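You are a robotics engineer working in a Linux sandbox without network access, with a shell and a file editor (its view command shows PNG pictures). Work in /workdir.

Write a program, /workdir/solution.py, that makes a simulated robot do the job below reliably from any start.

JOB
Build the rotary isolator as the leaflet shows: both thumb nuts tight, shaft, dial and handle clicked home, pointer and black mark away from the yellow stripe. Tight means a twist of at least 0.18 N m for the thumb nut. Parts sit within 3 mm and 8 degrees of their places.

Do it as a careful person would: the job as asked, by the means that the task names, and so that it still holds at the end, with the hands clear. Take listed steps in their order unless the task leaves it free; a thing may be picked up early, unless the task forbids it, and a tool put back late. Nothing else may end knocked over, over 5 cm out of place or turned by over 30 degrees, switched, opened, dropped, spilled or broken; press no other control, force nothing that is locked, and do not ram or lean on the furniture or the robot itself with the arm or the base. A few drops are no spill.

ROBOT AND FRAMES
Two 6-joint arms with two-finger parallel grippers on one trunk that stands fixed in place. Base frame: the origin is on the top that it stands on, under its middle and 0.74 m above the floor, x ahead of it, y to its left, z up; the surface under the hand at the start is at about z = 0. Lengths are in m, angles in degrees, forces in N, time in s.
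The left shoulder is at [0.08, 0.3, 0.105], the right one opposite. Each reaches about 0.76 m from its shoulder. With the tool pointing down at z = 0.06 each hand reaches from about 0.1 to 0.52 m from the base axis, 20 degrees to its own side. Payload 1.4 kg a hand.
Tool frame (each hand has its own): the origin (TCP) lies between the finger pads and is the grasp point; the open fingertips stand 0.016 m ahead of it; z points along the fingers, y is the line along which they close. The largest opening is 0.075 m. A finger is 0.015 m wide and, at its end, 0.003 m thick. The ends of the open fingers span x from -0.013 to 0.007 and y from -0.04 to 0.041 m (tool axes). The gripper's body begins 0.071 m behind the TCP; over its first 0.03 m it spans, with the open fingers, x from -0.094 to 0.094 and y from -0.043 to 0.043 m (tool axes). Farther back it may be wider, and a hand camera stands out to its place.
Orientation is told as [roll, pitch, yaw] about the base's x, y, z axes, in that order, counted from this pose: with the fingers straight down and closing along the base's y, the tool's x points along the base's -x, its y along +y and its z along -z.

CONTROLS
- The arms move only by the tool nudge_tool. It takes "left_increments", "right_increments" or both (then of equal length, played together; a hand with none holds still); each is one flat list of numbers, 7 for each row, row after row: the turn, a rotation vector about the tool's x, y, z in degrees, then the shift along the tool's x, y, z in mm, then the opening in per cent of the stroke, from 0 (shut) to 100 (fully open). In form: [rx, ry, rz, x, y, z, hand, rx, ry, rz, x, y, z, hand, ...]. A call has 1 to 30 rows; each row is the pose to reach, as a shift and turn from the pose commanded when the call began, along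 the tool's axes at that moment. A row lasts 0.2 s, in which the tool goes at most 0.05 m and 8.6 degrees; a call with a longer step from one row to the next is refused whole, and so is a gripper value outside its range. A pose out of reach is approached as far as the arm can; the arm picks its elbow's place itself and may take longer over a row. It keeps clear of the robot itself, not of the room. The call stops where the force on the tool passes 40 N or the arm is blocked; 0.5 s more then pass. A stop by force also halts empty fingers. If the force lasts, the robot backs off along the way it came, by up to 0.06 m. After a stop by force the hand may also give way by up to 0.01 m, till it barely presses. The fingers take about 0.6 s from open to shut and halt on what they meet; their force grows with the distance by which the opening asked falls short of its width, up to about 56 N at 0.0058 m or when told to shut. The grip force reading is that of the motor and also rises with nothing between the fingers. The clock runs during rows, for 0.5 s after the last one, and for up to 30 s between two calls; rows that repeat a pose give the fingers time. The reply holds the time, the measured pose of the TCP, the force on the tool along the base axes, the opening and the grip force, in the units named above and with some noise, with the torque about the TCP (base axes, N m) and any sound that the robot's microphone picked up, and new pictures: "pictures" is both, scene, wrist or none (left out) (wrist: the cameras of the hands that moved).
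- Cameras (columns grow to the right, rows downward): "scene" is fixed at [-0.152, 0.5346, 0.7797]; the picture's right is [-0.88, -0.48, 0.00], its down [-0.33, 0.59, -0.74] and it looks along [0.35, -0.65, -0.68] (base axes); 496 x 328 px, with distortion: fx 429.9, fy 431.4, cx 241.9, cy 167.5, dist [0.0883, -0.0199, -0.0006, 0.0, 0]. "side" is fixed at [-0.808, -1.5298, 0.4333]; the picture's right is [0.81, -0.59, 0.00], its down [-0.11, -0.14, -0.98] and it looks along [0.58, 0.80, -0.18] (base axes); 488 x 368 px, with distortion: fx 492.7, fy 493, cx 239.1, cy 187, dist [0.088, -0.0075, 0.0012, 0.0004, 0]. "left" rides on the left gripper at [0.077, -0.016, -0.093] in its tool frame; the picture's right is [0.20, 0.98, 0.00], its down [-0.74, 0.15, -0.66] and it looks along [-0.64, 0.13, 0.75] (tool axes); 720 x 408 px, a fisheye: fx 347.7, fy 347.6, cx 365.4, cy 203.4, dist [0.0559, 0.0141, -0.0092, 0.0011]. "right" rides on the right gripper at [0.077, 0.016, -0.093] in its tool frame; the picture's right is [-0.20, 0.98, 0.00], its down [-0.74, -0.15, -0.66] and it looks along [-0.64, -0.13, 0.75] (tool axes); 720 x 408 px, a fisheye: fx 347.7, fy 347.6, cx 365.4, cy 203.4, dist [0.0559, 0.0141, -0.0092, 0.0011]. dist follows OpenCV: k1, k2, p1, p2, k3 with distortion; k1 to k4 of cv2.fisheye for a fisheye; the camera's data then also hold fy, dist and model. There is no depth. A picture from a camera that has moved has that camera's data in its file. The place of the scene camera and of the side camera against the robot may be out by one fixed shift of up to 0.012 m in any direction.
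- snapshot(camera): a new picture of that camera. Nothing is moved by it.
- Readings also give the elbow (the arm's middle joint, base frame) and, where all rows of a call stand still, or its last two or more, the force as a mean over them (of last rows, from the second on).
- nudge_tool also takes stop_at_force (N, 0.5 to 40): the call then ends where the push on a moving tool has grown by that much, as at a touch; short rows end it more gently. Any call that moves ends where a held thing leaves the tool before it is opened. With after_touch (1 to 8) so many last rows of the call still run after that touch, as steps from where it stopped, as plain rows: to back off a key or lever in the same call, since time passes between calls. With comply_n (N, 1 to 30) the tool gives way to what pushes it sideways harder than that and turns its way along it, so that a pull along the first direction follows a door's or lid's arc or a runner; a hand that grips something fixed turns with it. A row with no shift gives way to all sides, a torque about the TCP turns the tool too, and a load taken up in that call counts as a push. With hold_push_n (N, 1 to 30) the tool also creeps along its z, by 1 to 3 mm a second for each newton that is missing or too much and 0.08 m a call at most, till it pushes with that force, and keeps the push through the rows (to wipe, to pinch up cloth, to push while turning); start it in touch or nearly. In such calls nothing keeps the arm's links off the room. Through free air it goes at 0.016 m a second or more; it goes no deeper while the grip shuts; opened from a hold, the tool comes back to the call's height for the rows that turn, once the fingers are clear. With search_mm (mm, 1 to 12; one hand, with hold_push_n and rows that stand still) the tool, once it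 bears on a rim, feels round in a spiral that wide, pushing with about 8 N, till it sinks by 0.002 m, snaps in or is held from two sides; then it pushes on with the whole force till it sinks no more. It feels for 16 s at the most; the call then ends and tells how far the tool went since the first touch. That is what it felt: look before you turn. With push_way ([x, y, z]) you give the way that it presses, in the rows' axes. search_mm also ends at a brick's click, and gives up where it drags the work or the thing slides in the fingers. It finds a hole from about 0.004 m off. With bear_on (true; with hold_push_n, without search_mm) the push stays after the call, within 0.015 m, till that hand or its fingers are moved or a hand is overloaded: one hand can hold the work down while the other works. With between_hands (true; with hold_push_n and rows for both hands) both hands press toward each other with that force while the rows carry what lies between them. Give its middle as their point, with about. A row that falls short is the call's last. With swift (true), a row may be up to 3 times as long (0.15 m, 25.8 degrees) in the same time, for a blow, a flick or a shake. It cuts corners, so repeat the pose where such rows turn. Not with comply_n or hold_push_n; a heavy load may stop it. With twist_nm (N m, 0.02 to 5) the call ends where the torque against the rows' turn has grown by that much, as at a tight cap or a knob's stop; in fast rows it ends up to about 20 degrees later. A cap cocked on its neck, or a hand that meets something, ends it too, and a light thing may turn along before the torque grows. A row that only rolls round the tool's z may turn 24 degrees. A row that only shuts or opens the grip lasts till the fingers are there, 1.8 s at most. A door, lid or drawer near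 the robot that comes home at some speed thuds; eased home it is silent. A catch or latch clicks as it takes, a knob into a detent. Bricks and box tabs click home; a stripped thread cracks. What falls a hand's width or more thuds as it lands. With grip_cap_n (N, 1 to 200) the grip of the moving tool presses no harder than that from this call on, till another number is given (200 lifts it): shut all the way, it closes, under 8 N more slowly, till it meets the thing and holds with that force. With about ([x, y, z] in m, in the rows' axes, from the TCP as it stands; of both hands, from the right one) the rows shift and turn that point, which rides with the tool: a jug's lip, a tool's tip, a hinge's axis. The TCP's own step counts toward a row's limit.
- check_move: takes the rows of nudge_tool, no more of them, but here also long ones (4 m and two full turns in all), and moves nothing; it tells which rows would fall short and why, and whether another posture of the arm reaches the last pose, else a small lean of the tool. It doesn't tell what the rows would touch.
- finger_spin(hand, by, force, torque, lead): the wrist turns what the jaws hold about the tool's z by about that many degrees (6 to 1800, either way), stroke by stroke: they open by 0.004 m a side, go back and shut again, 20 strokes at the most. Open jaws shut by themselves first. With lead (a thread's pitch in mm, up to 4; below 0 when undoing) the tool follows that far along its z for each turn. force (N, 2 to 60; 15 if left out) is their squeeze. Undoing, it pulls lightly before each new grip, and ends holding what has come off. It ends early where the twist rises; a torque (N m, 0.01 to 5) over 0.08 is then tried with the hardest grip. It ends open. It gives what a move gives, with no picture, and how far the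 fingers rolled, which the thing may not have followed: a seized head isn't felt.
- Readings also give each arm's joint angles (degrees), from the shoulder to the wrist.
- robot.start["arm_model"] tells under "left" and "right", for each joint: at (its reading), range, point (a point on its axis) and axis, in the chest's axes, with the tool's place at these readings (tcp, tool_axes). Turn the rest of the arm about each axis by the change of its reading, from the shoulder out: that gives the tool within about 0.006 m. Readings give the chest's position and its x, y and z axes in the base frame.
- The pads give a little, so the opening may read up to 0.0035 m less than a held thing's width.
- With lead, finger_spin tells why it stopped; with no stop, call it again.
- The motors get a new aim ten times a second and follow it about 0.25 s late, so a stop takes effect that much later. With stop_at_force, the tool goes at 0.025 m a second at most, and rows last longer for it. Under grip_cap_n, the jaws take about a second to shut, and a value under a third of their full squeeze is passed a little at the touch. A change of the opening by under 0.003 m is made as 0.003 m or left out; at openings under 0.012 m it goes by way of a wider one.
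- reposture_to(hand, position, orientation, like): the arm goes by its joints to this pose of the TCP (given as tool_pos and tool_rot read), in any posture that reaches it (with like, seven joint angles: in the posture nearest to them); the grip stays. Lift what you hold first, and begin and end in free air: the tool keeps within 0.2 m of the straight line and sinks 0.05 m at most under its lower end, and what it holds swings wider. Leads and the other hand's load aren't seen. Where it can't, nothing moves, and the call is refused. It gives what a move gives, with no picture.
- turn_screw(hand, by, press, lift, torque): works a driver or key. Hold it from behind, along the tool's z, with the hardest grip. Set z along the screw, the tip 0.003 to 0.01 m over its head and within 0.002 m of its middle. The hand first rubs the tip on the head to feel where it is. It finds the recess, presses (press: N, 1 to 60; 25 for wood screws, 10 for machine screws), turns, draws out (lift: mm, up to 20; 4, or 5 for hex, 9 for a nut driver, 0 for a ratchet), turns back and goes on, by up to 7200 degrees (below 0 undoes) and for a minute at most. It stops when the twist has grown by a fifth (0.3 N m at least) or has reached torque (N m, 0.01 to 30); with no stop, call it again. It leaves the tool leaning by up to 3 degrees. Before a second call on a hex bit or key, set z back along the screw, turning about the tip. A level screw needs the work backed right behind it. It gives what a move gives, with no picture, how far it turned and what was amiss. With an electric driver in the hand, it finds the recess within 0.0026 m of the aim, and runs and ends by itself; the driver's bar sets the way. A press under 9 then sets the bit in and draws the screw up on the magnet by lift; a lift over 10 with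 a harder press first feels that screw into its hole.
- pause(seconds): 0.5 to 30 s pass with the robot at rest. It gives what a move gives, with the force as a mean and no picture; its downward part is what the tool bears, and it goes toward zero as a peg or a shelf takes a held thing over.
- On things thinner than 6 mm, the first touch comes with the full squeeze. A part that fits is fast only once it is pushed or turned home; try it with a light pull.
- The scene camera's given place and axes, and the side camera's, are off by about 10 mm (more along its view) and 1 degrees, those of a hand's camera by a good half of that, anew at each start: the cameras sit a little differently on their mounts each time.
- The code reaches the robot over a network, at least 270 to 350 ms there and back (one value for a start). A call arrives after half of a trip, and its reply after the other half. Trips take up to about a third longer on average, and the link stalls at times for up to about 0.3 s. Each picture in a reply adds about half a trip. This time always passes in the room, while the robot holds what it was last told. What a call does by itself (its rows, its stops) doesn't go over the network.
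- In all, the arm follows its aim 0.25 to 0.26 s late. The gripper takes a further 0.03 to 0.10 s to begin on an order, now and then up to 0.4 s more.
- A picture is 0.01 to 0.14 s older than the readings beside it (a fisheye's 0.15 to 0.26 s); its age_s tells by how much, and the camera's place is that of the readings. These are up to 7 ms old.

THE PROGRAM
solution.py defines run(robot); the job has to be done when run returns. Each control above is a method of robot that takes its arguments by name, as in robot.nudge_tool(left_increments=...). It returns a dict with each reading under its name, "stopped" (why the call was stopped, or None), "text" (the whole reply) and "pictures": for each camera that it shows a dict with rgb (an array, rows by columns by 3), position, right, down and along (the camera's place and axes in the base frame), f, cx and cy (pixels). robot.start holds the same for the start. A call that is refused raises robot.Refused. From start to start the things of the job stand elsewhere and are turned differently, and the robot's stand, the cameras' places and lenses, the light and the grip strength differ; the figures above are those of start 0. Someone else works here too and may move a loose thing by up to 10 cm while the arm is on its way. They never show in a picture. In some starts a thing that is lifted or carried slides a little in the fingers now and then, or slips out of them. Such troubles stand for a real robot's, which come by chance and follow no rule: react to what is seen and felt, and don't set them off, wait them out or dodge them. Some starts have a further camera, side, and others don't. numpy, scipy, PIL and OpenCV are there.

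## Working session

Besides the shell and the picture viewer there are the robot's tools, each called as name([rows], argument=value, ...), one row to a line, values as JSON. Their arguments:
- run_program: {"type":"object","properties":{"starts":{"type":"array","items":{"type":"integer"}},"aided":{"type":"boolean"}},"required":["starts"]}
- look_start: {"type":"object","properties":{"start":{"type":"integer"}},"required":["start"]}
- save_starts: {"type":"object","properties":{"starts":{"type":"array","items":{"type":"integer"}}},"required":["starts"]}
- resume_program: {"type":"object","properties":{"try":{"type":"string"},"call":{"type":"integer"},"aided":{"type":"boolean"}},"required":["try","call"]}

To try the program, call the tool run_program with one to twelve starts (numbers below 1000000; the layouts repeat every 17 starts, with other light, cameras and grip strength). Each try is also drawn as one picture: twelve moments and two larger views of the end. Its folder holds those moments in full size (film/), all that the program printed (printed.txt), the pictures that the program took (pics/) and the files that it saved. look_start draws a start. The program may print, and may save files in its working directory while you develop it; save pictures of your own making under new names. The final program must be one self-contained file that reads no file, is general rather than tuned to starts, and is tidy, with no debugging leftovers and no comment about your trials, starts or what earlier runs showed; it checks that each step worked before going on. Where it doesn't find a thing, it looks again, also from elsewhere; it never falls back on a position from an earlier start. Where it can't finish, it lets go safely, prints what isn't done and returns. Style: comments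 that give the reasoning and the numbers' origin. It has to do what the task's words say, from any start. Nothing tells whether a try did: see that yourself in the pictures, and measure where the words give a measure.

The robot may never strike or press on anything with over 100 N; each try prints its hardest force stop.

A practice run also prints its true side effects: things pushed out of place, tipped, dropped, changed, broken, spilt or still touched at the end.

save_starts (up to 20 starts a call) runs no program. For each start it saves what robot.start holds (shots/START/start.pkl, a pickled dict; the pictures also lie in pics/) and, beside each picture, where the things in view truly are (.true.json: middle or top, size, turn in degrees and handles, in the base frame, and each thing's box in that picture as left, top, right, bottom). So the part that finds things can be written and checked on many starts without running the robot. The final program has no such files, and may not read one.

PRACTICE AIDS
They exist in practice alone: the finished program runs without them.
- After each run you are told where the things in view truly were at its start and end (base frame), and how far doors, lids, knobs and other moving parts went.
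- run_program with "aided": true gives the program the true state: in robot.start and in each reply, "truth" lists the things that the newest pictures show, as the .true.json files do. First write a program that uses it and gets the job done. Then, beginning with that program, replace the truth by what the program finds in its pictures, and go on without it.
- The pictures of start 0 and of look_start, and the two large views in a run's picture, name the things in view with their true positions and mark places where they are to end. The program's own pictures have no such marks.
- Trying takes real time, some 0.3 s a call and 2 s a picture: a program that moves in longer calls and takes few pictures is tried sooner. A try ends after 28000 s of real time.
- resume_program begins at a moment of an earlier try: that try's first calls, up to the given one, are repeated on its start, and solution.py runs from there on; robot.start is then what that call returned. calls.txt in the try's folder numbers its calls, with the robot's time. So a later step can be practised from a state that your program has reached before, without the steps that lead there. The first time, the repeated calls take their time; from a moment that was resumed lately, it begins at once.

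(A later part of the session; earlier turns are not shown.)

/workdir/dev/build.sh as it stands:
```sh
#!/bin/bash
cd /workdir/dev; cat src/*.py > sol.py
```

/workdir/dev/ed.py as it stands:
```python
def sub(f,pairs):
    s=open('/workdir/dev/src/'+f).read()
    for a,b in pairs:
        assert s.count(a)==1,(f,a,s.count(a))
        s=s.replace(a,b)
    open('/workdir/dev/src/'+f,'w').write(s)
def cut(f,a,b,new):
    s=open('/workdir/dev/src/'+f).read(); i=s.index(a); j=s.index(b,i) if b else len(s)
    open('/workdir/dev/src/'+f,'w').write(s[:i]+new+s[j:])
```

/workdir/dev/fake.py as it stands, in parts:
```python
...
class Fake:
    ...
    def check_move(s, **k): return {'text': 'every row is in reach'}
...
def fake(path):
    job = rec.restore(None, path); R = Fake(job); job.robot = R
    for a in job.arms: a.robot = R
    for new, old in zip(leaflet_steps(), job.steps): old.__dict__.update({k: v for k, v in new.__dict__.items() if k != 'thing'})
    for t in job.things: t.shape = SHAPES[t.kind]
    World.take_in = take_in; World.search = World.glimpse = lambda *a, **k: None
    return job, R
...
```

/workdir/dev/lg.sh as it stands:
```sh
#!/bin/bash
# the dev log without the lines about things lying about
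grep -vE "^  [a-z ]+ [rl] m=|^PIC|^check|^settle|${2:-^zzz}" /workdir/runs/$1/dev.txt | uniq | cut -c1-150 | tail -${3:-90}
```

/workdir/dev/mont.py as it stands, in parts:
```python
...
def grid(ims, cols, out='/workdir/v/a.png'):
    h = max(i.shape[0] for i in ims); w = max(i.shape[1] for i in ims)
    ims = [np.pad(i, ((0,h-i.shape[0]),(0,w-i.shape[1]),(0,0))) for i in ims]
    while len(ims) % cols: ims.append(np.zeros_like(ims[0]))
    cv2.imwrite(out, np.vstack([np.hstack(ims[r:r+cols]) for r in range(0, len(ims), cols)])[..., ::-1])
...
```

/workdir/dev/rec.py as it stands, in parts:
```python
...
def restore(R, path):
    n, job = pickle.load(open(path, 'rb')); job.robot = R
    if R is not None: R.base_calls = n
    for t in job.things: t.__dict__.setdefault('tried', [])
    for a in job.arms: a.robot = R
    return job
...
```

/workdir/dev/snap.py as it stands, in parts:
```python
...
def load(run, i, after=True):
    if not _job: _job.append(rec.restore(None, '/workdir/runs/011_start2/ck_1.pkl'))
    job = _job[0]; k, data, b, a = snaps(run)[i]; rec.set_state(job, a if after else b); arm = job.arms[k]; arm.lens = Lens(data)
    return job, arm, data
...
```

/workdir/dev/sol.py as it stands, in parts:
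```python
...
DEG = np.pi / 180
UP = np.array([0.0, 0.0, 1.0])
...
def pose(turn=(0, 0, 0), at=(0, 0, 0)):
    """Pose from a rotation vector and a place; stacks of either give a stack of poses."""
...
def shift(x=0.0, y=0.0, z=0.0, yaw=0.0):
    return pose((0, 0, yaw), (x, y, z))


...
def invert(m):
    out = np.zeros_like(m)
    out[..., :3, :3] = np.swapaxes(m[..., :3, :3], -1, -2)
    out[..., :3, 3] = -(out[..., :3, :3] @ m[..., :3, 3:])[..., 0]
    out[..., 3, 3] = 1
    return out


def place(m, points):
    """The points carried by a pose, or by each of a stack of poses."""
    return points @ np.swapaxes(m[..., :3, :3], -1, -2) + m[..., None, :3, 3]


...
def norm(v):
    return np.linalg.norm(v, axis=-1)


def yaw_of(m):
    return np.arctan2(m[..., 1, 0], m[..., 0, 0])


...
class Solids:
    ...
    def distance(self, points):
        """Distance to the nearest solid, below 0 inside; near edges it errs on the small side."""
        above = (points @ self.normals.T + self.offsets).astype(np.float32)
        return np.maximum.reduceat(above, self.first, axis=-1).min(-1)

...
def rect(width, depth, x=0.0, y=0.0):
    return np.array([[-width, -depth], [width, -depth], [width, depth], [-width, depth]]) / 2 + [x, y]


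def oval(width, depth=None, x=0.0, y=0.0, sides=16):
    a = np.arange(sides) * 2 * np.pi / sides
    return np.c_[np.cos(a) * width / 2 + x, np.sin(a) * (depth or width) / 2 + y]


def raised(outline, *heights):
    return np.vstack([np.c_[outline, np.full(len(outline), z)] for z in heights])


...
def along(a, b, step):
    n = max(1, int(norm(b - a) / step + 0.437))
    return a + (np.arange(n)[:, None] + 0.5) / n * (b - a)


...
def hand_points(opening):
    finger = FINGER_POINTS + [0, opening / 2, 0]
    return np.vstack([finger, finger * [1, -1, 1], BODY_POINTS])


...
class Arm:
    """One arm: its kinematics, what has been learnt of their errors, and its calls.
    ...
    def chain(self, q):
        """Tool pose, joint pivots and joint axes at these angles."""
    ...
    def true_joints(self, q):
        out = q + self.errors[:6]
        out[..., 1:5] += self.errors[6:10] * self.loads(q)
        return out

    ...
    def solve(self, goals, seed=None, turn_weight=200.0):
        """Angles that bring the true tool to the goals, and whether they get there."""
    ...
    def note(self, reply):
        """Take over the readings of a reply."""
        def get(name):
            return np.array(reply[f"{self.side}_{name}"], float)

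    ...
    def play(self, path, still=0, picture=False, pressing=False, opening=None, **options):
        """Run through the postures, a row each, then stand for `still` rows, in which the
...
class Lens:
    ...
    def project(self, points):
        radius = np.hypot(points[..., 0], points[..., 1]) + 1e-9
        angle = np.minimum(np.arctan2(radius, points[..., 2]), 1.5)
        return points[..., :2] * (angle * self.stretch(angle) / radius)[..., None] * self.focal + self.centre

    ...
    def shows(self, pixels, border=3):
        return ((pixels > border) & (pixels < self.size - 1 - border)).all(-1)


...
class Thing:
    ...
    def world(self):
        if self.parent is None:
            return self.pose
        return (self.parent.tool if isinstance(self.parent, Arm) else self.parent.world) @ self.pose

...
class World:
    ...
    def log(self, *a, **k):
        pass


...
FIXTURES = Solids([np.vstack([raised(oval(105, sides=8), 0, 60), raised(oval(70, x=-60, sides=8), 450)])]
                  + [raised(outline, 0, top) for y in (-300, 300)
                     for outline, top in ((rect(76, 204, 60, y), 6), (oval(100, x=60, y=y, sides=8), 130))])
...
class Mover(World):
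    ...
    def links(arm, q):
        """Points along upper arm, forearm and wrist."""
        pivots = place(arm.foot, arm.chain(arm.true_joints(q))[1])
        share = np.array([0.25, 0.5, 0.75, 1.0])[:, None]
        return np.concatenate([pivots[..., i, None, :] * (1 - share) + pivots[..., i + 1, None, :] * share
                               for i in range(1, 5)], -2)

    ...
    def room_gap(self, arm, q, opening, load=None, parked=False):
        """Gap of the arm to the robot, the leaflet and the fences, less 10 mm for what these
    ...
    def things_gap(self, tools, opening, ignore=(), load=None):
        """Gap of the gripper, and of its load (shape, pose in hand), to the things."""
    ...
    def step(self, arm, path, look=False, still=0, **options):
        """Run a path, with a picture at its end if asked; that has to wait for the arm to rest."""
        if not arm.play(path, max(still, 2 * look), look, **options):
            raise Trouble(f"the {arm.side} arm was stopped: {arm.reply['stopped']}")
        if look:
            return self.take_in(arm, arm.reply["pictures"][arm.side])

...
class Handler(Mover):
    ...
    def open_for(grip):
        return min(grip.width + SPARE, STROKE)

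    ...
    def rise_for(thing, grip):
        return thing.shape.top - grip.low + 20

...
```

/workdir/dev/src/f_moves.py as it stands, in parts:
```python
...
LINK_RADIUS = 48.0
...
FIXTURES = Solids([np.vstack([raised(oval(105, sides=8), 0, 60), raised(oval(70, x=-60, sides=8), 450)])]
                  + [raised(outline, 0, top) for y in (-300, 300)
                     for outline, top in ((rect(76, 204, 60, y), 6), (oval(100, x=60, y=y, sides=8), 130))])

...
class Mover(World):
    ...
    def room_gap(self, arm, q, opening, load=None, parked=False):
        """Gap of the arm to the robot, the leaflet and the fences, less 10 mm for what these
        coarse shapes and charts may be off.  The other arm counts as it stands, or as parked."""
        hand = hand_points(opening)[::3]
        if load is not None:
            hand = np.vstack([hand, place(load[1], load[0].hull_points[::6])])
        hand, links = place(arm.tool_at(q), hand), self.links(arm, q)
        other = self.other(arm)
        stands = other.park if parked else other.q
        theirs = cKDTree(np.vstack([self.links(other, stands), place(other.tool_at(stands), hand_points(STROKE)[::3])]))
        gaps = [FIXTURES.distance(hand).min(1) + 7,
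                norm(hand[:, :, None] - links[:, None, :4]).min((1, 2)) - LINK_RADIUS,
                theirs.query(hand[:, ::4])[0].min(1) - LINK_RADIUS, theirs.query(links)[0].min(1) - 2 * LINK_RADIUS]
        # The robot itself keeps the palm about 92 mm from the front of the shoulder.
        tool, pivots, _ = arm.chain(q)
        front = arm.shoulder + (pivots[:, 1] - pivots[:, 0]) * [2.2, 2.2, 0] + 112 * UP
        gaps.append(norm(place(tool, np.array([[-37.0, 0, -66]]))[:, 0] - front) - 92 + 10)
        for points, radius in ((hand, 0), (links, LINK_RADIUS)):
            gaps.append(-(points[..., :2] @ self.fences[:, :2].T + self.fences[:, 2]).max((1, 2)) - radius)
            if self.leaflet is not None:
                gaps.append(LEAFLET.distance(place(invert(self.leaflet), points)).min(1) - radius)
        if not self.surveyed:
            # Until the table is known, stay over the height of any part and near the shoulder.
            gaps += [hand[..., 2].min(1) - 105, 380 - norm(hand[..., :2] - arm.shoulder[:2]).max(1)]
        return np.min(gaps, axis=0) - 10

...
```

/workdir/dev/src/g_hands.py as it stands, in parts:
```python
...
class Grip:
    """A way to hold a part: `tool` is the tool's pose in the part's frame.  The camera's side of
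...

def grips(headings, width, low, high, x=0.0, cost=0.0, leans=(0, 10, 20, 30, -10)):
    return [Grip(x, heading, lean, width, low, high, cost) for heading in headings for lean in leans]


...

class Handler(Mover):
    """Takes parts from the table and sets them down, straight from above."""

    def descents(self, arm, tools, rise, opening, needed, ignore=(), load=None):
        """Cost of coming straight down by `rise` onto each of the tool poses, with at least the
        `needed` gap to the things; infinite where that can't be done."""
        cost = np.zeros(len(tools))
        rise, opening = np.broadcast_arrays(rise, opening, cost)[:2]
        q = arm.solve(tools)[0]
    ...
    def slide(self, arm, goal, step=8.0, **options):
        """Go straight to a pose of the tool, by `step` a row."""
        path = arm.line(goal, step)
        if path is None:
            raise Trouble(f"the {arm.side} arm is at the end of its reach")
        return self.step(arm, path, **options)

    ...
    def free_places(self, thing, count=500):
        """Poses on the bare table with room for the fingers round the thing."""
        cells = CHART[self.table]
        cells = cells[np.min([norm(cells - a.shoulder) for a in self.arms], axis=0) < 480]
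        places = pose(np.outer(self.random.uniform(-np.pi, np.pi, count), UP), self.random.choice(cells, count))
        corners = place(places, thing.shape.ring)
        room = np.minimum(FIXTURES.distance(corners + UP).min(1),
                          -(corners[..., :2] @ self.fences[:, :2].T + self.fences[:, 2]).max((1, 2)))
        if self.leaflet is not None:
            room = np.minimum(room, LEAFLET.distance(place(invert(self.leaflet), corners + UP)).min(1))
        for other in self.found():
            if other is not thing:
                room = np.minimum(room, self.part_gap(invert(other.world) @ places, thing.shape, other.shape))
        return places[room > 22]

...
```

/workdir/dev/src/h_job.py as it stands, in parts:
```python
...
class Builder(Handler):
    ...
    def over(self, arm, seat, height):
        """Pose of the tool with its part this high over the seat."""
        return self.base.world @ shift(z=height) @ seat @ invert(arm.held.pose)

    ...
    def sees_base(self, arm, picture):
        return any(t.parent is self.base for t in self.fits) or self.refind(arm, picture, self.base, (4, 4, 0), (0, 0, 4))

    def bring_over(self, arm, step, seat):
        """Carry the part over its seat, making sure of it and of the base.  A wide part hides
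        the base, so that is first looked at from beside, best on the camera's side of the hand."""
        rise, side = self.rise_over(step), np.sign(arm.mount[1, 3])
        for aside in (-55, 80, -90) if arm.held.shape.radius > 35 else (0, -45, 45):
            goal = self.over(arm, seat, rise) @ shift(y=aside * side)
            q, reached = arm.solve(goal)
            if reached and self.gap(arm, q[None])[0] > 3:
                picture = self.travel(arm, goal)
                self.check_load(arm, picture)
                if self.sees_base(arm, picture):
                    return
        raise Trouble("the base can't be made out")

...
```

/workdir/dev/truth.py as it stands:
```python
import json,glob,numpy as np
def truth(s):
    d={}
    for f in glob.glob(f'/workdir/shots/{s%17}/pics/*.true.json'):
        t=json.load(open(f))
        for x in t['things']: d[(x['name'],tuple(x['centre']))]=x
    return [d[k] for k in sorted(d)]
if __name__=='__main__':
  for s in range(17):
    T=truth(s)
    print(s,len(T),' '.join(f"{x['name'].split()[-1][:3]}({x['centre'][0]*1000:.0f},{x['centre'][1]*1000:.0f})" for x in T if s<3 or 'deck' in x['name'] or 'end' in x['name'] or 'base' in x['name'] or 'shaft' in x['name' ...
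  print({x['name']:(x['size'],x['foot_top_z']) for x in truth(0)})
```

```bash
cd /workdir/dev; sed -n 1,60p t6.py | cut -c1-220; python - <<'E'
from truth import *
for s in range(17):
    print(s,[(x['name'],x['centre'],x['yaw'],x['size']) for x in truth(s) if 'leaf' in x['name'] or 'base' in x['name']])
E
```

```text
# offline replay of a survey log against the truth
import rec,sys,pickle,time,io
from sol import *
from truth import truth
np.set_printoptions(linewidth=200,suppress=True,precision=1)
NAME={'isolator base':'base','square shaft':'shaft','contact deck':'deck','end plate':'end plate','dial plate':'dial','switch handle':'handle','switch cam':'cam','contact bridge':'bridge','thumb nut':'nut'}
def compare(w,start):
    T=[t for t in truth(start) if t['name'] in NAME]; rows=[]
    for t in w.found():
        c=[x for x in T if t.kind.endswith(NAME[x['name']])]
        if not c: continue
        x=min(c,key=lambda x:norm(np.array(x['centre'][:2])*1000-t.world[:2,3]))
        rows.append((t,np.array(x['centre'][:2])*1000,x['yaw']*DEG))
    good=[r for r in rows if norm(r[0].world[:2,3]-r[1])<30]
    a=np.array([r[0].world[:2,3] for r in good]); b=np.array([r[1] for r in good])
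    za,zb=(a-a.mean(0))@[1,1j],(b-b.mean(0))@[1,1j]; k=(za.conj()*zb).sum()/(abs(za)**2).sum()
    f=lambda p:((p-a.mean(0))@[1,1j])*k+b.mean(0)@[1,1j]
    print(' shift',b.mean(0)-a.mean(0),'turn %.1f scale %.3f'%(np.angle(k)/DEG,abs(k)),'missing',[t.kind for t in w.missing()])
    print('  ',' '.join('%s:%.0f/%.0f(%d)'%(t.kind[:5],abs(f(t.world[:2,3])-p@[1,1j]),wrap(yaw_of(t.world)+np.angle(k)-y,PERIOD.get(t.kind,2*np.pi))/DEG,t.seen) for t,p,y in rows))
    if w.leaflet is not None:
        m=f((w.leaflet@shift(0,96.5))[:2,3]); print('   leaflet middle %.0f %.0f yaw %.0f'%(m.real,m.imag,(yaw_of(w.leaflet)+np.angle(k))/DEG))
def replay(run,n=99):
  L=pickle.load(open(f'../runs/{run}/log.pkl','rb'))
  class R: start=L[0][2]
  rec.OUT[0]=open(f'/tmp/{run}.txt','w')
  w=Mover(R); t0=time.time(); k=0
  for name,kw,o in L[1:]:
    if name!='nudge_tool': continue
    for a in w.arms: a.note(o)
    for c,p in (o.get('pictures') or {}).items():
        if k<n: a=w.arms[c=='left']; pic=w.take_in(a,p); w.drop_doubtful(); w.search(a,pic); w.glimpse(a,pic); k+=1; rec.say('pic',k,c)
  w.find_leaflet(); print(run,k,'pics %.0f s'%(time.time()-t0))
  compare(w,int(run.split('start')[1])); return w
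if __name__=='__main__':
  for r in sys.argv[1:]: replay(r)
0 [('isolator base', [0.245, -0.2, 0.042], -90.0, [0.14, 0.09, 0.083])]
1 [('isolator base', [0.315, -0.18, 0.042], -45.0, [0.14, 0.09, 0.083])]
2 [('isolator base', [0.295, -0.15, 0.042], -90.0, [0.14, 0.09, 0.083])]
3 [('isolator base', [0.295, -0.2, 0.042], -90.0, [0.14, 0.09, 0.083])]
4 [('leaflet', [0.578, -0.18, 0.133], -90.0, [0.42, 0.193, 0.265])]
5 [('isolator base', [0.295, -0.15, 0.042], -90.0, [0.14, 0.09, 0.083])]
6 [('leaflet', [0.567, -0.254, 0.133], -86.0, [0.42, 0.193, 0.265])]
7 [('leaflet', [0.585, -0.227, 0.133], -99.0, [0.42, 0.193, 0.265])]
8 [('isolator base', [0.295, -0.15, 0.042], -90.0, [0.14, 0.09, 0.083])]
9 [('isolator base', [0.295, -0.15, 0.042], -90.0, [0.14, 0.09, 0.083])]
10 [('leaflet', [0.532, -0.154, 0.133], -93.0, [0.42, 0.193, 0.265])]
11 [('leaflet', [0.561, -0.16, 0.133], -90.0, [0.42, 0.193, 0.265])]
12 [('isolator base', [0.315, -0.18, 0.042], -45.0, [0.14, 0.09, 0.083])]
13 [('isolator base', [0.295, -0.2, 0.042], -90.0, [0.14, 0.09, 0.083])]
14 [('isolator base', [0.295, -0.15, 0.042], -90.0, [0.14, 0.09, 0.083])]
15 [('leaflet', [0.562, -0.101, 0.133], -91.0, [0.42, 0.193, 0.265])]
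16 [('leaflet', [0.58, -0.213, 0.133], -89.0, [0.42, 0.193, 0.265])]
```

```bash
cd /workdir/dev; python - <<'E'
from ed import *
cut('g_hands.py','def grips(','class Handler','''def grips(headings, width, low, high, x=0.0, cost=0.0, leans=(0, 10, 20, 30, 45, -10, -20, -30)):
    return [Grip(x, heading, lean, width, low, high, cost) for heading in headings for lean in leans]


# A deck is taken by an end block, since its floor is thin, and best with its length toward the
# camera.  The fingertips stay 3.5 mm or more over whatever the part rests on.  The steep leans
# are for parts that lie very near a shoulder or very far from it.
DECK_GRIPS = [g for s in (1, -1) for g in grips([90 + 90 * s], 56, 5, 16, 37 * s)
              + grips([90 - 90 * s], 56, 5, 16, 37 * s, cost=3)]
GRIPS = {
    "shaft": grips((0, 90, 180, 270), 7.6, 32, 94, leans=(0, 10, 20, 30, -10, -20)),
    "brown deck": DECK_GRIPS, "black deck": DECK_GRIPS, "grey deck": DECK_GRIPS,
    "end plate": grips((0, 180), 56, 3.5, 13) + [g for x in (-15, 15) for g in grips((0, 180), 56, 3.5, 13, x, 1.5)],
    "cam": grips((90, 270), 19, 3.5, 11) + grips((0, 180), 26, 3.5, 11, cost=0.5),
    "bridge": grips((90, 270), 36, 3.6, 8.9) + grips((90, 270), 36, 3.6, 8.9, leans=(25, 35, 40))
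    + grips((0, 180), 8.9, 3.5, 8.9),
    "nut": grips(range(0, 360, 30), 25.2, 3.8, 13, leans=(0, 15, 30, 45, -15, -30)),
    "dial": grips((0, 90, 180, 270), 56, 13, 24),
    "handle": grips((90, 270), 12, 15, 29) + grips((45, 90, 135, 225, 270, 315), 38, 3.5, 12, cost=2)
    + grips((0, 180), 38, 3.5, 12, cost=1),
}


''')
sub('g_hands.py',[("""        cells = cells[np.min([norm(cells - a.shoulder) for a in self.arms], axis=0) < 480]
""","""        reach = np.min([norm(cells - a.shoulder) for a in self.arms], axis=0)
        cells = cells[(reach < 480) & (reach > 170) & (norm(cells) > 160)]
""")])
sub('h_job.py',[("""        for aside in (-55, 80, -90) if arm.held.shape.radius > 35 else (0, -45, 45):""","""        for aside in (-55, 80, -90) if "deck" in step.kind or step.kind == "end plate" else (0, -45, 45):"""),
("""                if self.sees_base(arm, picture):
                    return
""","""                if self.sees_base(arm, picture):
                    return self.slide(arm, self.over(arm, seat, rise), step=15.0, still=1)
""")])
E
bash build.sh; timeout 500 python fake.py 010_start2/ck_e.pkl 2>&1 | tail -5; grep -E "^(fetch|move)" /tmp/fake.txt
```

```text
010_start2/ck_e.pkl shaft:22 brown:24 cam TROUBLE no hand can get at the cam | 46 calls 15 pics 279 rows 4 s
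fetch  shaft (0.0, 90, 0) 1.07
fetch  brown deck (-37, 0, 0) 1.17
fetch  cam (0.0, 90, 0) inf
```

```bash
cd /workdir/dev; cat > t14.py <<'E'
"""why a grip is refused: t14.py CK kind index"""
import sys,fake,rec
from sol import *
job,R=fake.fake('/workdir/runs/'+sys.argv[1]); rec.OUT[0]=open('/tmp/x','w')
t=[t for t in job.things if t.kind==sys.argv[2]][int(sys.argv[3])]; print(t.world[:3,3],yaw_of(t.world)/DEG)
for arm in job.arms:
  for g in GRIPS[t.kind]:
    o=[]
    for h in (0,job.rise_for(t,g)):
        T=shift(z=h)@t.world@g.tool; q,ok=arm.solve(T[None])
        if not ok[0]: break
        tool,pivots,_=arm.chain(q); front=arm.shoulder+(pivots[:,1]-pivots[:,0])*[2.2,2.2,0]+112*UP
        hand=place(T,hand_points(job.open_for(g))[::3]); links=job.links(arm,q)[0]
        o.append('palm %.0f fix %.0f own %.0f fence %.0f room %.0f things %.0f'%((norm(place(tool,np.array([[-37.0,0,-66]]))[:,0]-front)-92)[0],FIXTURES.distance(hand).min()-3,norm(hand[:,None]-links[None,:4]).min()-58,-(hand[:,:2]@job.fences[:,:2].T+job.fences[:,2]).max()-10,job.room_gap(arm,q,job.open_for(g),parked=True)[0],job.things_gap(T[None],job.open_for(g),[t])[0]))
    if len(o)==2: print(arm.side,g.key,(q[0]/DEG).round(),o[0],'| up',o[1].split('room')[1])
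E
python t14.py 010_start2/ck_e.pkl cam 0 | head -1;python t14.py 010_start2/ck_e.pkl cam 1 | head -1; python t14.py 010_start2/ck_e.pkl cam 2 | head -1; for i in 0 1 2; do python t14.py 010_start2/ck_e.pkl cam $i > /tmp/o$i; done; cat $(grep -lE '^\[ *14' /tmp/o?)
```

```text
[ 398.12 -158.14   -0.  ] 80.4408655045549
[  99.7  -186.97   -0.17] 43.48761006964229
[ 147.34 -335.15   -0.02] 4.349123354107558
[ 147.34 -335.15   -0.02] 4.349123354107558
right (0.0, 90, 0) [-40. -31. 146.  69.  95.  45.] palm -15 fix 3 own 22 fence 230 room -15 things 30 | up  -20 things 30
right (0.0, 90, 10) [-28. -39. 147.  70. 103.  57.] palm -23 fix -4 own 24 fence 244 room -23 things 30 | up  -26 things 30
right (0.0, 90, 20) [-13. -43. 148.  72. 114.  72.] palm -27 fix -10 own 24 fence 260 room -27 things 30 | up  -28 things 30
right (0.0, 90, 30) [  5. -41. 149.  77. 124.  91.] palm -26 fix -10 own 29 fence 277 room -26 things 23 | up  -25 things 30
right (0.0, 90, -10) [-49. -22. 143.  70.  89.  37.] palm -6 fix 1 own 8 fence 206 room -6 things 30 | up  -12 things 30
right (0.0, 90, -20) [-54. -12. 140.  72.  85.  30.] palm 4 fix 0 own -1 fence 174 room -1 things 27 | up  -4 things 30
right (0.0, 90, -30) [-58.  -1. 137.  74.  81.  24.] palm 14 fix 3 own -4 fence 147 room -4 things 23 | up  -4 things 23
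right (0.0, 270, 0) [  0. -41. 149.  76.  94. -94.] palm -39 fix -9 own 31 fence 222 room -39 things 30 | up  -46 things 30
right (0.0, 270, 10) [ -17.  -38.  147.   78.   86. -112.] palm -42 fix -9 own 22 fence 200 room -42 things 30 | up  -46 things 30
right (0.0, 270, -10) [ 17. -39. 150.  75. 103. -77.] palm -33 fix -8 own 20 fence 241 room -33 things 30 | up  -41 things 30
right (0.0, 270, -20) [ 31. -32. 151.  74. 111. -62.] palm -24 fix -10 own 12 fence 262 room -24 things 30 | up  -34 things 30
right (0.0, 270, -30) [ 41. -22. 151.  73. 116. -50.] palm -15 fix -9 own 12 fence 284 room -15 things 8 | up  -27 things 23
right (0.0, 0, -20) [-92. -59. 158.  85.  77.  84.] palm -37 fix -43 own 1 fence 275 room -43 things 30 | up  -56 things 30
right (0.0, 0, -30) [-120.  -49.  161.   86.   71.   53.] palm -20 fix -39 own -28 fence 275 room -39 things 30 | up  -43 things 30
right (0.0, 180, 0) [-16. -27. 143.  67.  94. -21.] palm -2 fix -29 own -32 fence 279 room -32 things 30 | up  -42 things 30
right (0.0, 180, 10) [-21. -38. 147.  66.  91. -25.] palm -16 fix -33 own -21 fence 278 room -33 things 30 | up  -36 things 30
right (0.0, 180, 20) [-29. -50. 151.  66.  85. -32.] palm -29 fix -31 own -11 fence 278 room -31 things 30 | up  -32 things 30
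right (0.0, 180, 30) [-43. -60. 154.  68.  74. -44.] palm -38 fix -28 own 1 fence 278 room -38 things 30 | up  -43 things 30
right (0.0, 180, 45) [-83. -60. 157.  83.  52. -87.] palm -29 fix -47 own -11 fence 277 room -47 things 30 | up  -35 things 30
right (0.0, 180, -10) [-13. -15. 139.  70.  97. -17.] palm 11 fix -15 own -39 fence 279 room -39 things 30 | up  -32 things 30
right (0.0, 180, -20) [-11.  -4. 134.  73.  99. -15.] palm 24 fix -4 own -31 fence 279 room -31 things 16 | up  -20 things 30
right (0.0, 180, -30) [-10.   7. 130.  77. 100. -13.] palm 36 fix 7 own -15 fence 279 room -15 things 1 | up  -14 things 18
left (0.0, 90, 45) [81. 66. 37. 34. 83. -6.] palm 493 fix -10 own 202 fence 306 room -63 things -1 | up  -74 things 18
```

```bash
cd /workdir/dev; cat > t15.py <<'E'
import pickle,rec,mont,sys
from sol import *
job=rec.restore(None,'/workdir/runs/010_start2/ck_e.pkl'); L=pickle.load(open('../runs/010_start2/log.pkl','rb')); ims=[]
for a in job.arms: print(a.errors[10:13],a.errors[13:]/DEG); a.rest=pose()
for n,k,o in L[1:32]:
    if n!='nudge_tool': continue
    for a in job.arms: a.note(o)
    for c,p in (o.get('pictures') or {}).items():
        a=job.arms[c=='left']; into=invert(a.tool@a.mount); im=p['rgb'].copy(); best=1e9
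        for b in job.arms:
            mid=place(into@b.foot,(b.shoulder+60*UP)[None])
            if a.lens.shows(a.lens.project(mid),20)[0]: best=min(best,norm(mid)[0])
            piv=b.chain(b.true_joints(b.q))[1]
            pts=np.vstack([raised(oval(70,x=60,y=b.shoulder[1],sides=40),0,45,70),raised(np.vstack([along(u,v,5) for u,v in zip(rect(76,204,60,b.shoulder[1]),np.roll(rect(76,204,60,b.shoulder[1]),1,0))]),6)]+[along(piv[i],piv[i+1],5) for i in range(5)])
            for u in a.lens.project(place(into@b.foot,pts)): cv2.circle(im,(int(u[0]*8),int(u[1]*8)),7,(255,0,255),-1,cv2.LINE_AA,3)
        ims.append((best,im[::-1,::-1]))
ims.sort(key=lambda x:x[0]); print([int(i[0]) for i in ims]); mont.grid([i[1] for i in ims[:4]],2)
E
python t15.py
```

```text
[-7.52  1.15 -0.84] [-0.68 -1.72  0.41]
[-15.08   2.7   -3.49] [ 0.03 -1.68  0.36]
[333, 333, 334, 343, 361, 362, 366, 386, 602, 676, 1000000000, 1000000000, 1000000000, 1000000000, 1000000000, 1000000000]
```

View /workdir/v/a.png

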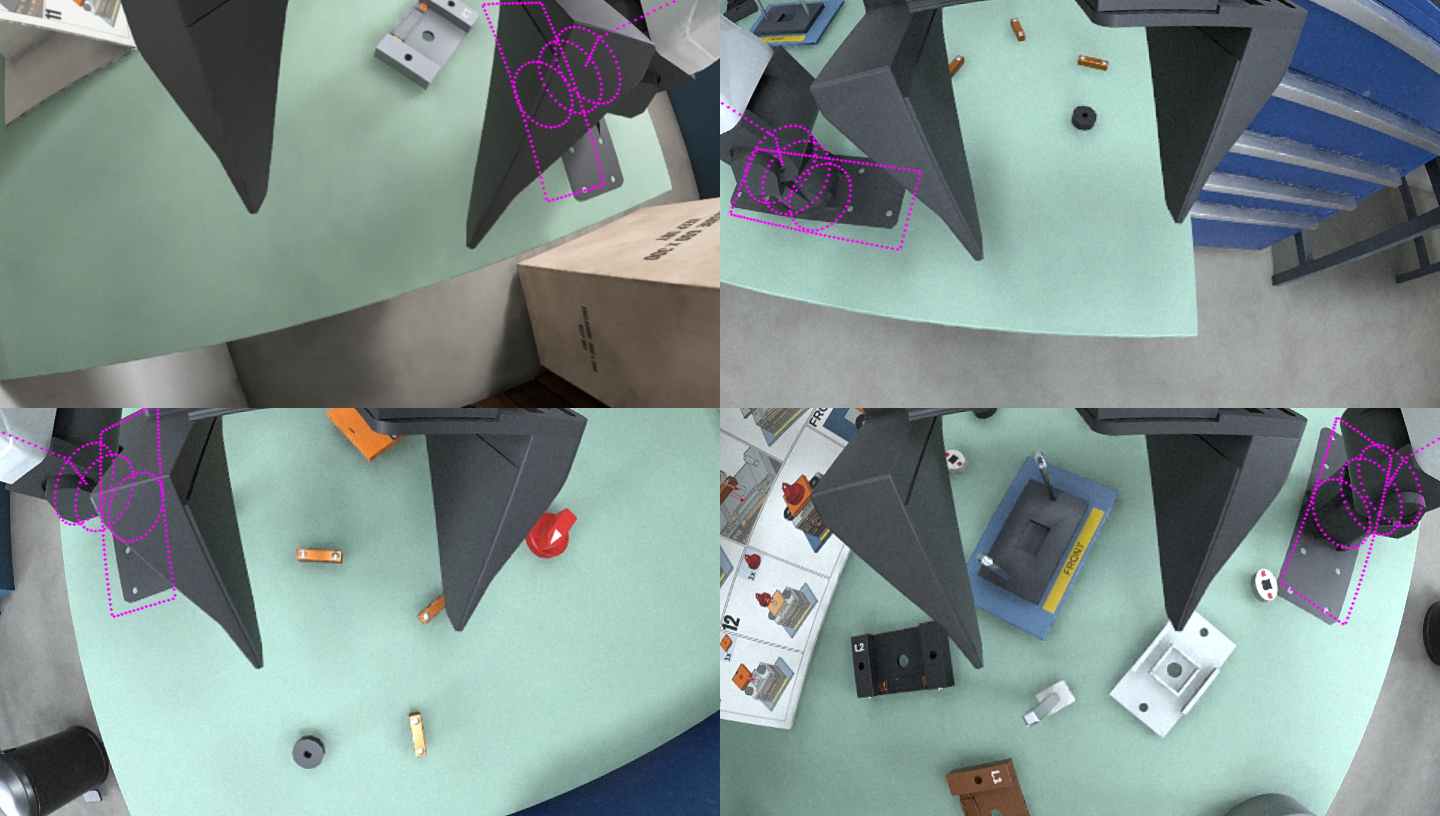

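```bash
cd /workdir/dev; python - <<'E'
from ed import *
sub('f_moves.py',[("""                  + [raised(outline, 0, top) for y in (-300, 300)
                     for outline, top in ((rect(76, 204, 60, y), 6), (oval(100, x=60, y=y, sides=8), 130))])""",
"""                  + [raised(outline + [60, y], foot, top) for y in (-300, 300) for outline, foot, top in
                     ((rect(72, 200), 0, 5), (oval(80, sides=8), 0, 70), (oval(104, sides=8), 70, 135))])"""),
("norm(hand[:, :, None] - links[:, None, :4]).min((1, 2)) - LINK_RADIUS,","norm(hand[:, :, None] - links[:, None, :4]).min((1, 2)) - 30,"),
("about 92 mm","about 90 mm"),("- front) - 92 + 10)","- front) - 90 + 10)")])
E
bash build.sh; timeout 500 python fake.py 010_start2/ck_e.pkl 2>&1 | tail -5; grep -E "^(fetch|move)" /tmp/fake.txt | cut -c1-70 | paste - -
```

```text
010_start2/ck_e.pkl shaft:22 brown:24 cam:48 bridg:19 black:23 cam:19 bridg:17 grey :36 cam:18 bridg:17 end p:23 nut:18 nut:20 dial:25 handl:22 | 351 calls 125 pics 2026 rows 36 s
fetch  shaft (0.0, 90, 0) 1.07	fetch  brown deck (-37, 0, 0) 1.17
fetch  cam (0.0, 90, 0) inf	move  cam right (0.0, 90, -30) 5.71 [  94. -469.] -90.51
fetch  cam (0.0, 90, 0) inf	move  cam right (0.0, 270, -10) 4.86 [ 208. -205.] -176.22
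fetch  cam (0.0, 270, 0) 1.39	fetch  bridge (0.0, 270, 30) 2.69
fetch  black deck (-37, 0, 10) 1.35	fetch  cam (0.0, 90, 0) 1.49
fetch  bridge (0.0, 90, 20) 2.19	fetch  grey deck (37, 180, 0) inf
move  grey deck left (37, 180, 0) 2.14 [166.  77.] -15.48	fetch  grey deck (37, 180, 0) 1.06
fetch  cam (0.0, 90, 0) 1.67	fetch  bridge (0.0, 90, 20) 2.29
fetch  end plate (0.0, 180, 0) 1.0	fetch  nut (0.0, 180, 0) 1.23
fetch  nut (0.0, 90, 0) 1.21	fetch  dial (0.0, 0, 0) 1.25
fetch  handle (0.0, 0, 0) 2.43	
```

resume_program(try="010_start2", call=31)

```text
start 2: the program ran to its end; ended at 231 s after 65 calls; force stops 0; side effects: none; picture: runs/019_start2/film.png
truly, at the start (base frame, m): contact deck middle [0.221, 0.074, 0.008], turned 133.0 degrees; contact bridge middle [0.216, -0.414, 0.005], turned 161.0 degrees; switch cam middle [0.405, -0.19, 0.006], turned -103.0 degrees; contact deck middle [0.358, -0.005, 0.008], turned -144.0 degrees; contact bridge middle [0.296, -0.477, 0.005], turned -156.0 degrees; switch cam middle [0.106, -0.2, 0.006], turned -140.0 degrees; contact deck middle [0.185, 0.213, 0.008], turned 38.0 degrees; contact bridge middle [0.253, -0.573, 0.005], turned -95.0 degrees; switch cam middle [0.145, -0.35, 0.006], turned -179.0 degrees; end plate middle [0.148, -0.105, 0.007], turned -103.0 degrees; square shaft middle [0.222, -0.043, 0.047], turned -123.0 degrees; thumb nut middle [0.164, -0.564, 0.007], turned 39.0 degrees; thumb nut middle [0.412, -0.257, 0.007], turned 59.0 degrees; dial plate middle [0.291, -0.317, 0.012], turned -157.0 degrees; switch handle middle [0.405, -0.447, 0.015], turned 124.0 degrees; isolator base middle [0.295, -0.15, 0.042], turned -90.0 degrees
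truly, at the end (base frame, m): contact deck middle [0.295, -0.15, 0.024], turned -90.0 degrees; contact bridge middle [0.216, -0.414, 0.005], turned 161.0 degrees; switch cam middle [0.405, -0.19, 0.006], turned -103.0 degrees; contact deck middle [0.358, -0.005, 0.008], turned -144.0 degrees; contact bridge middle [0.296, -0.477, 0.005], turned -156.0 degrees; switch cam middle [0.106, -0.2, 0.006], turned -140.0 degrees; contact deck middle [0.185, 0.213, 0.008], turned 38.0 degrees; contact bridge middle [0.253, -0.573, 0.005], turned -95.0 degrees; switch cam middle [0.145, -0.35, 0.006], turned -179.0 degrees; end plate middle [0.148, -0.105, 0.007], turned -103.0 degrees; square shaft middle [0.295, -0.15, 0.057], turned -90.0 degrees; thumb nut middle [0.164, -0.564, 0.007], turned 39.0 degrees; thumb nut middle [0.412, -0.257, 0.007], turned 59.0 degrees; dial plate middle [0.291, -0.317, 0.012], turned -157.0 degrees; switch handle middle [0.405, -0.447, 0.015], turned 124.0 degrees; isolator base middle [0.295, -0.15, 0.042], turned -90.0 degrees
ck 0h 43; ck 1 59; ck 1h 69; ck 2 93; TROUBLE no hand can get at the cam
TROUBLE no hand can get at the cam
TROUBLE no hand can get at the cam
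```

```bash
cd /workdir/dev; ./lg.sh 019_start2
```

```text
STEP 0 shaft
fetch  shaft (0.0, 90, 0) 1.07
shut  7.0 49.3
held  [  -0.18   -0.2    47.76 -128.   -126.36    0.74]
CHECKPOINT 0h 43
held  [ -0.11  -0.07  47.77 127.81 126.37  -1.17]
at  [ 0.31  0.42 86.22 -0.06 -0.08 -0.08]
held  [ -0.13  -0.04  47.88 127.91 126.33  -1.32]
sink  [ 0.11  0.09 -0.25] [0.4 0.5 1. ] None
at  [ 0.22 -0.17  2.25 -0.06 -0.16 -0.02]
sink  [-0.1  -0.54  1.96] [ 3.5  0.7 11.5] None
at  [-0.4   0.09  0.46 -0.06 -0.16 -0.12]
press  3 [-0.29 -0.02 -0.17] [ 3.9  0.6 11.7] 
press  5 [ 0.03  0.27 -1.23] [ 4.1  0.8 13.6] heard: snap
fitted  True [-0.09 -0.26 -0.77  0.32 -0.11 -0.36]
CHECKPOINT 1 59
STEP 1 brown deck
fetch  brown deck (-37, 0, 0) 1.13
shut  55.4 49.9
held  [  37.22   -0.58   22.31 -179.76    1.46    0.08]
CHECKPOINT 1h 69
held  [  37.5    -0.34   21.95 -179.45    1.3     0.49]
at  [  1.48   0.55 100.35   0.15  -0.06  -0.12]
held  [  37.45   -0.43   22.09 -179.49    1.34    0.19]
sink  [ 0.44 -1.18 -1.76] [1.3 0.8 0.2] None
at  [ 1.25  0.32 82.81 -0.09 -0.11 -0.02]
held  [  37.45   -0.47   22.14 -179.52    1.33    0.04]
sink  [-0.87 -1.12  1.46] [ 2.9  1.2 -0.7] None
at  [ 1.1  -0.9  65.03  0.06 -0.11  0.03]
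sink  [-1.04 -0.32  3.33] [ 0.4 -0.1  1. ] None
sink  [-0.8  -0.73  2.85] [ 1.1 -0.1 -0.1] None
at  [ 0.73 -0.81  1.42  0.04 -0.11  0.03]
fitted  True [ 0.61 -0.41 -0.72  0.17  0.08  0.26]
CHECKPOINT 2 93
STEP 2 cam
fetch  cam (0.0, 90, 0) inf
TROUBLE no hand can get at the cam
STEP 2 cam
fetch  cam (0.0, 90, 0) inf
TROUBLE no hand can get at the cam
STEP 2 cam
fetch  cam (0.0, 90, 0) inf
TROUBLE no hand can get at the cam
```

```bash
cd /workdir/dev; grep check ../runs/019_start2/dev.txt | tail -3 | cut -c1-250; sed -i 's/min()-58/min()-40/; s/-92)\[0\]/-90)[0]/' t14.py; python t14.py 019_start2/ck_2.pkl cam 2 | grep -vE "room -[1-9][0-9] things .* \| up"
```

```text
check  right hand would fall short: row 17 (row 17: the arm would meet the robot's body; short by 0.025 m and 3.0 degrees; no clear posture reaches the last pose from here)
check  right hand would fall short: row 17 (row 17: the arm would meet the robot's body; short by 0.025 m and 3.0 degrees; no clear posture reaches the last pose from here)
check  right hand would fall short: row 17 (row 17: the arm would meet the robot's body; short by 0.025 m and 3.0 degrees; no clear posture reaches the last pose from here)
[ 147.42 -335.37   -0.17] 4.565703921539243
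right (0.0, 90, -10) [-49. -21. 143.  70.  89.  37.] palm -3 fix -2 own 26 fence 205 room -3 things 30 | up  -10 things 30
right (0.0, 90, -20) [-55. -11. 140.  72.  85.  30.] palm 7 fix -2 own 17 fence 173 room -2 things 27 | up  -1 things 30
right (0.0, 90, -30) [-59.  -1. 137.  74.  82.  24.] palm 17 fix 1 own 13 fence 147 room 1 things 23 | up  7 things 23
right (0.0, 180, -30) [-10.   7. 130.  77. 100. -12.] palm 40 fix 5 own 2 fence 279 room 2 things 0 | up  3 things 18
```

```bash
cd /workdir; cat > solution.py <<'E'
import sys; sys.path.insert(0, '/workdir/dev')
import rec, pickle
from sol import *
def run(robot):
    a = Arm(robot, 'right'); out = []
    a.play(a.q[None], still=4, opening=38)
    for r in (70, 85, 100, 115):
      for b in (-30,):
        for lean in (-40, -30, -20, -10, 15, 30, 45):
          for h in range(-120, 121, 20):
            T = shift(60 + r * np.cos(b * DEG), -300 + r * np.sin(b * DEG), 18, yaw=(180 + b + h) * DEG) @ pose((np.pi, 0, 0)) @ pose((0, -lean * DEG, 0))
            qq, ok = a.solve(T)
            if not ok: out.append((r, lean, h, qq, 'ik')); continue
            far = qq.copy(); far[1:5] = a.home[1:5]; far[0] = np.clip(far[0], -80 * DEG, 50 * DEG)
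            rows = a.rows(a.chain(np.vstack([np.linspace(a.q, far, 4)[1:], np.linspace(far, qq, 5)[1:]]))[0])
            try: text = robot.check_move(right_increments=rows.round(3).ravel().tolist())['text']
            except robot.Refused as e: text = 'REFUSED ' + str(e)
            out.append((r, lean, h, qq, text))
    pickle.dump(out, open('sc.pkl', 'wb'))
E
```

```text
(no output)
```

run_program(starts=[2])

```text
start 2: the program ran to its end; ended at 87 s after 297 calls; force stops 0; side effects: none; picture: runs/020_start2/film.png
truly, at the start (base frame, m): contact deck middle [0.221, 0.074, 0.008], turned 133.0 degrees; contact bridge middle [0.216, -0.414, 0.005], turned 161.0 degrees; switch cam middle [0.405, -0.19, 0.006], turned -103.0 degrees; contact deck middle [0.358, -0.005, 0.008], turned -144.0 degrees; contact bridge middle [0.296, -0.477, 0.005], turned -156.0 degrees; switch cam middle [0.106, -0.2, 0.006], turned -140.0 degrees; contact deck middle [0.185, 0.213, 0.008], turned 38.0 degrees; contact bridge middle [0.253, -0.573, 0.005], turned -95.0 degrees; switch cam middle [0.145, -0.35, 0.006], turned -179.0 degrees; end plate middle [0.148, -0.105, 0.007], turned -103.0 degrees; square shaft middle [0.222, -0.043, 0.047], turned -123.0 degrees; thumb nut middle [0.164, -0.564, 0.007], turned 39.0 degrees; thumb nut middle [0.412, -0.257, 0.007], turned 59.0 degrees; dial plate middle [0.291, -0.317, 0.012], turned -157.0 degrees; switch handle middle [0.405, -0.447, 0.015], turned 124.0 degrees; isolator base middle [0.295, -0.15, 0.042], turned -90.0 degrees
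truly, at the end (base frame, m): contact deck middle [0.221, 0.074, 0.008], turned 133.0 degrees; contact bridge middle [0.216, -0.414, 0.005], turned 161.0 degrees; switch cam middle [0.405, -0.19, 0.006], turned -103.0 degrees; contact deck middle [0.358, -0.005, 0.008], turned -144.0 degrees; contact bridge middle [0.296, -0.477, 0.005], turned -156.0 degrees; switch cam middle [0.106, -0.2, 0.006], turned -140.0 degrees; contact deck middle [0.185, 0.213, 0.008], turned 38.0 degrees; contact bridge middle [0.253, -0.573, 0.005], turned -95.0 degrees; switch cam middle [0.145, -0.35, 0.006], turned -179.0 degrees; end plate middle [0.148, -0.105, 0.007], turned -103.0 degrees; square shaft middle [0.222, -0.043, 0.047], turned -123.0 degrees; thumb nut middle [0.164, -0.564, 0.007], turned 39.0 degrees; thumb nut middle [0.412, -0.257, 0.007], turned 59.0 degrees; dial plate middle [0.291, -0.317, 0.012], turned -157.0 degrees; switch handle middle [0.405, -0.447, 0.015], turned 124.0 degrees; isolator base middle [0.295, -0.15, 0.042], turned -90.0 degrees
```

```bash
cd /workdir/dev; cat > t16.py <<'E'
import pickle,rec
from sol import *
out=pickle.load(open('../runs/020_start2/sc.pkl','rb'))
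job=rec.restore(None,'/workdir/runs/019_start2/ck_2.pkl'); a=job.arms[0]
t=job.things[10]; T=t.world@[g for g in GRIPS['cam'] if g.key==(0,90,-30)][0].tool; q=a.solve(T)[0]; print('true',T[:3,3],'nominal',a.chain(q)[0][:3,3],a.errors[:6]/DEG)
a.errors=a.errors*0; a.rest=pose()
for lean in (-40,-30,-20,-10,15,30,45):
    print('%4d'%lean,'  '.join(''.join('.' if o[4]=='ik' else ('O' if job.room_gap(a,o[3][None],38,parked=True)[0]>0 else 'o') if 'every' in o[4] else '?' if 'another' in o[4] else ('X' if job.room_gap(a,o[3][None],38,parked=True)[0]>0 else 'x') for o in out if o[0]==r and o[1]==lean) for r in (70,85,100,115)))
E
python t16.py
```

```text
true [ 147.81 -340.24   21.12] nominal [ 134.8  -342.09   22.22] [ 1.9   0.76 -0.57 -2.54 -4.94  2.23]
 -40 xxxxxxXxxxxxx  xxxxooOXxxxxx  xXXOooOOOOOOx  xXOOOOOOOOOOO
 -30 xxxxxxxxxxxxx  xxxxooXxxxXxx  xxXOooOxxXOox  xXOOOOOOOOOOo
 -20 xxxxxxxxxxxxx  xxxxoxxxxxxxx  xxXoooxxxOOxx  xxOOooXxxOOox
 -10 xxxxxxxxxxxxx  xxxxoxxxxxxxx  xxxooxxxxOxxx  xxOOooxxxOOox
  15 .xxxxxxxxxxx.  .xxxxxxxxxxx.  .xxxxxxxxxxx.  .ooooxxxxooo.
  30 ...xxxxxxx...  ..xxxxxxxxx..  ..xxxxxxxxx..  ..oxxxxxxxo..
  45 .............  .............  ....xx.xx....  ...xxx.xxx...
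```

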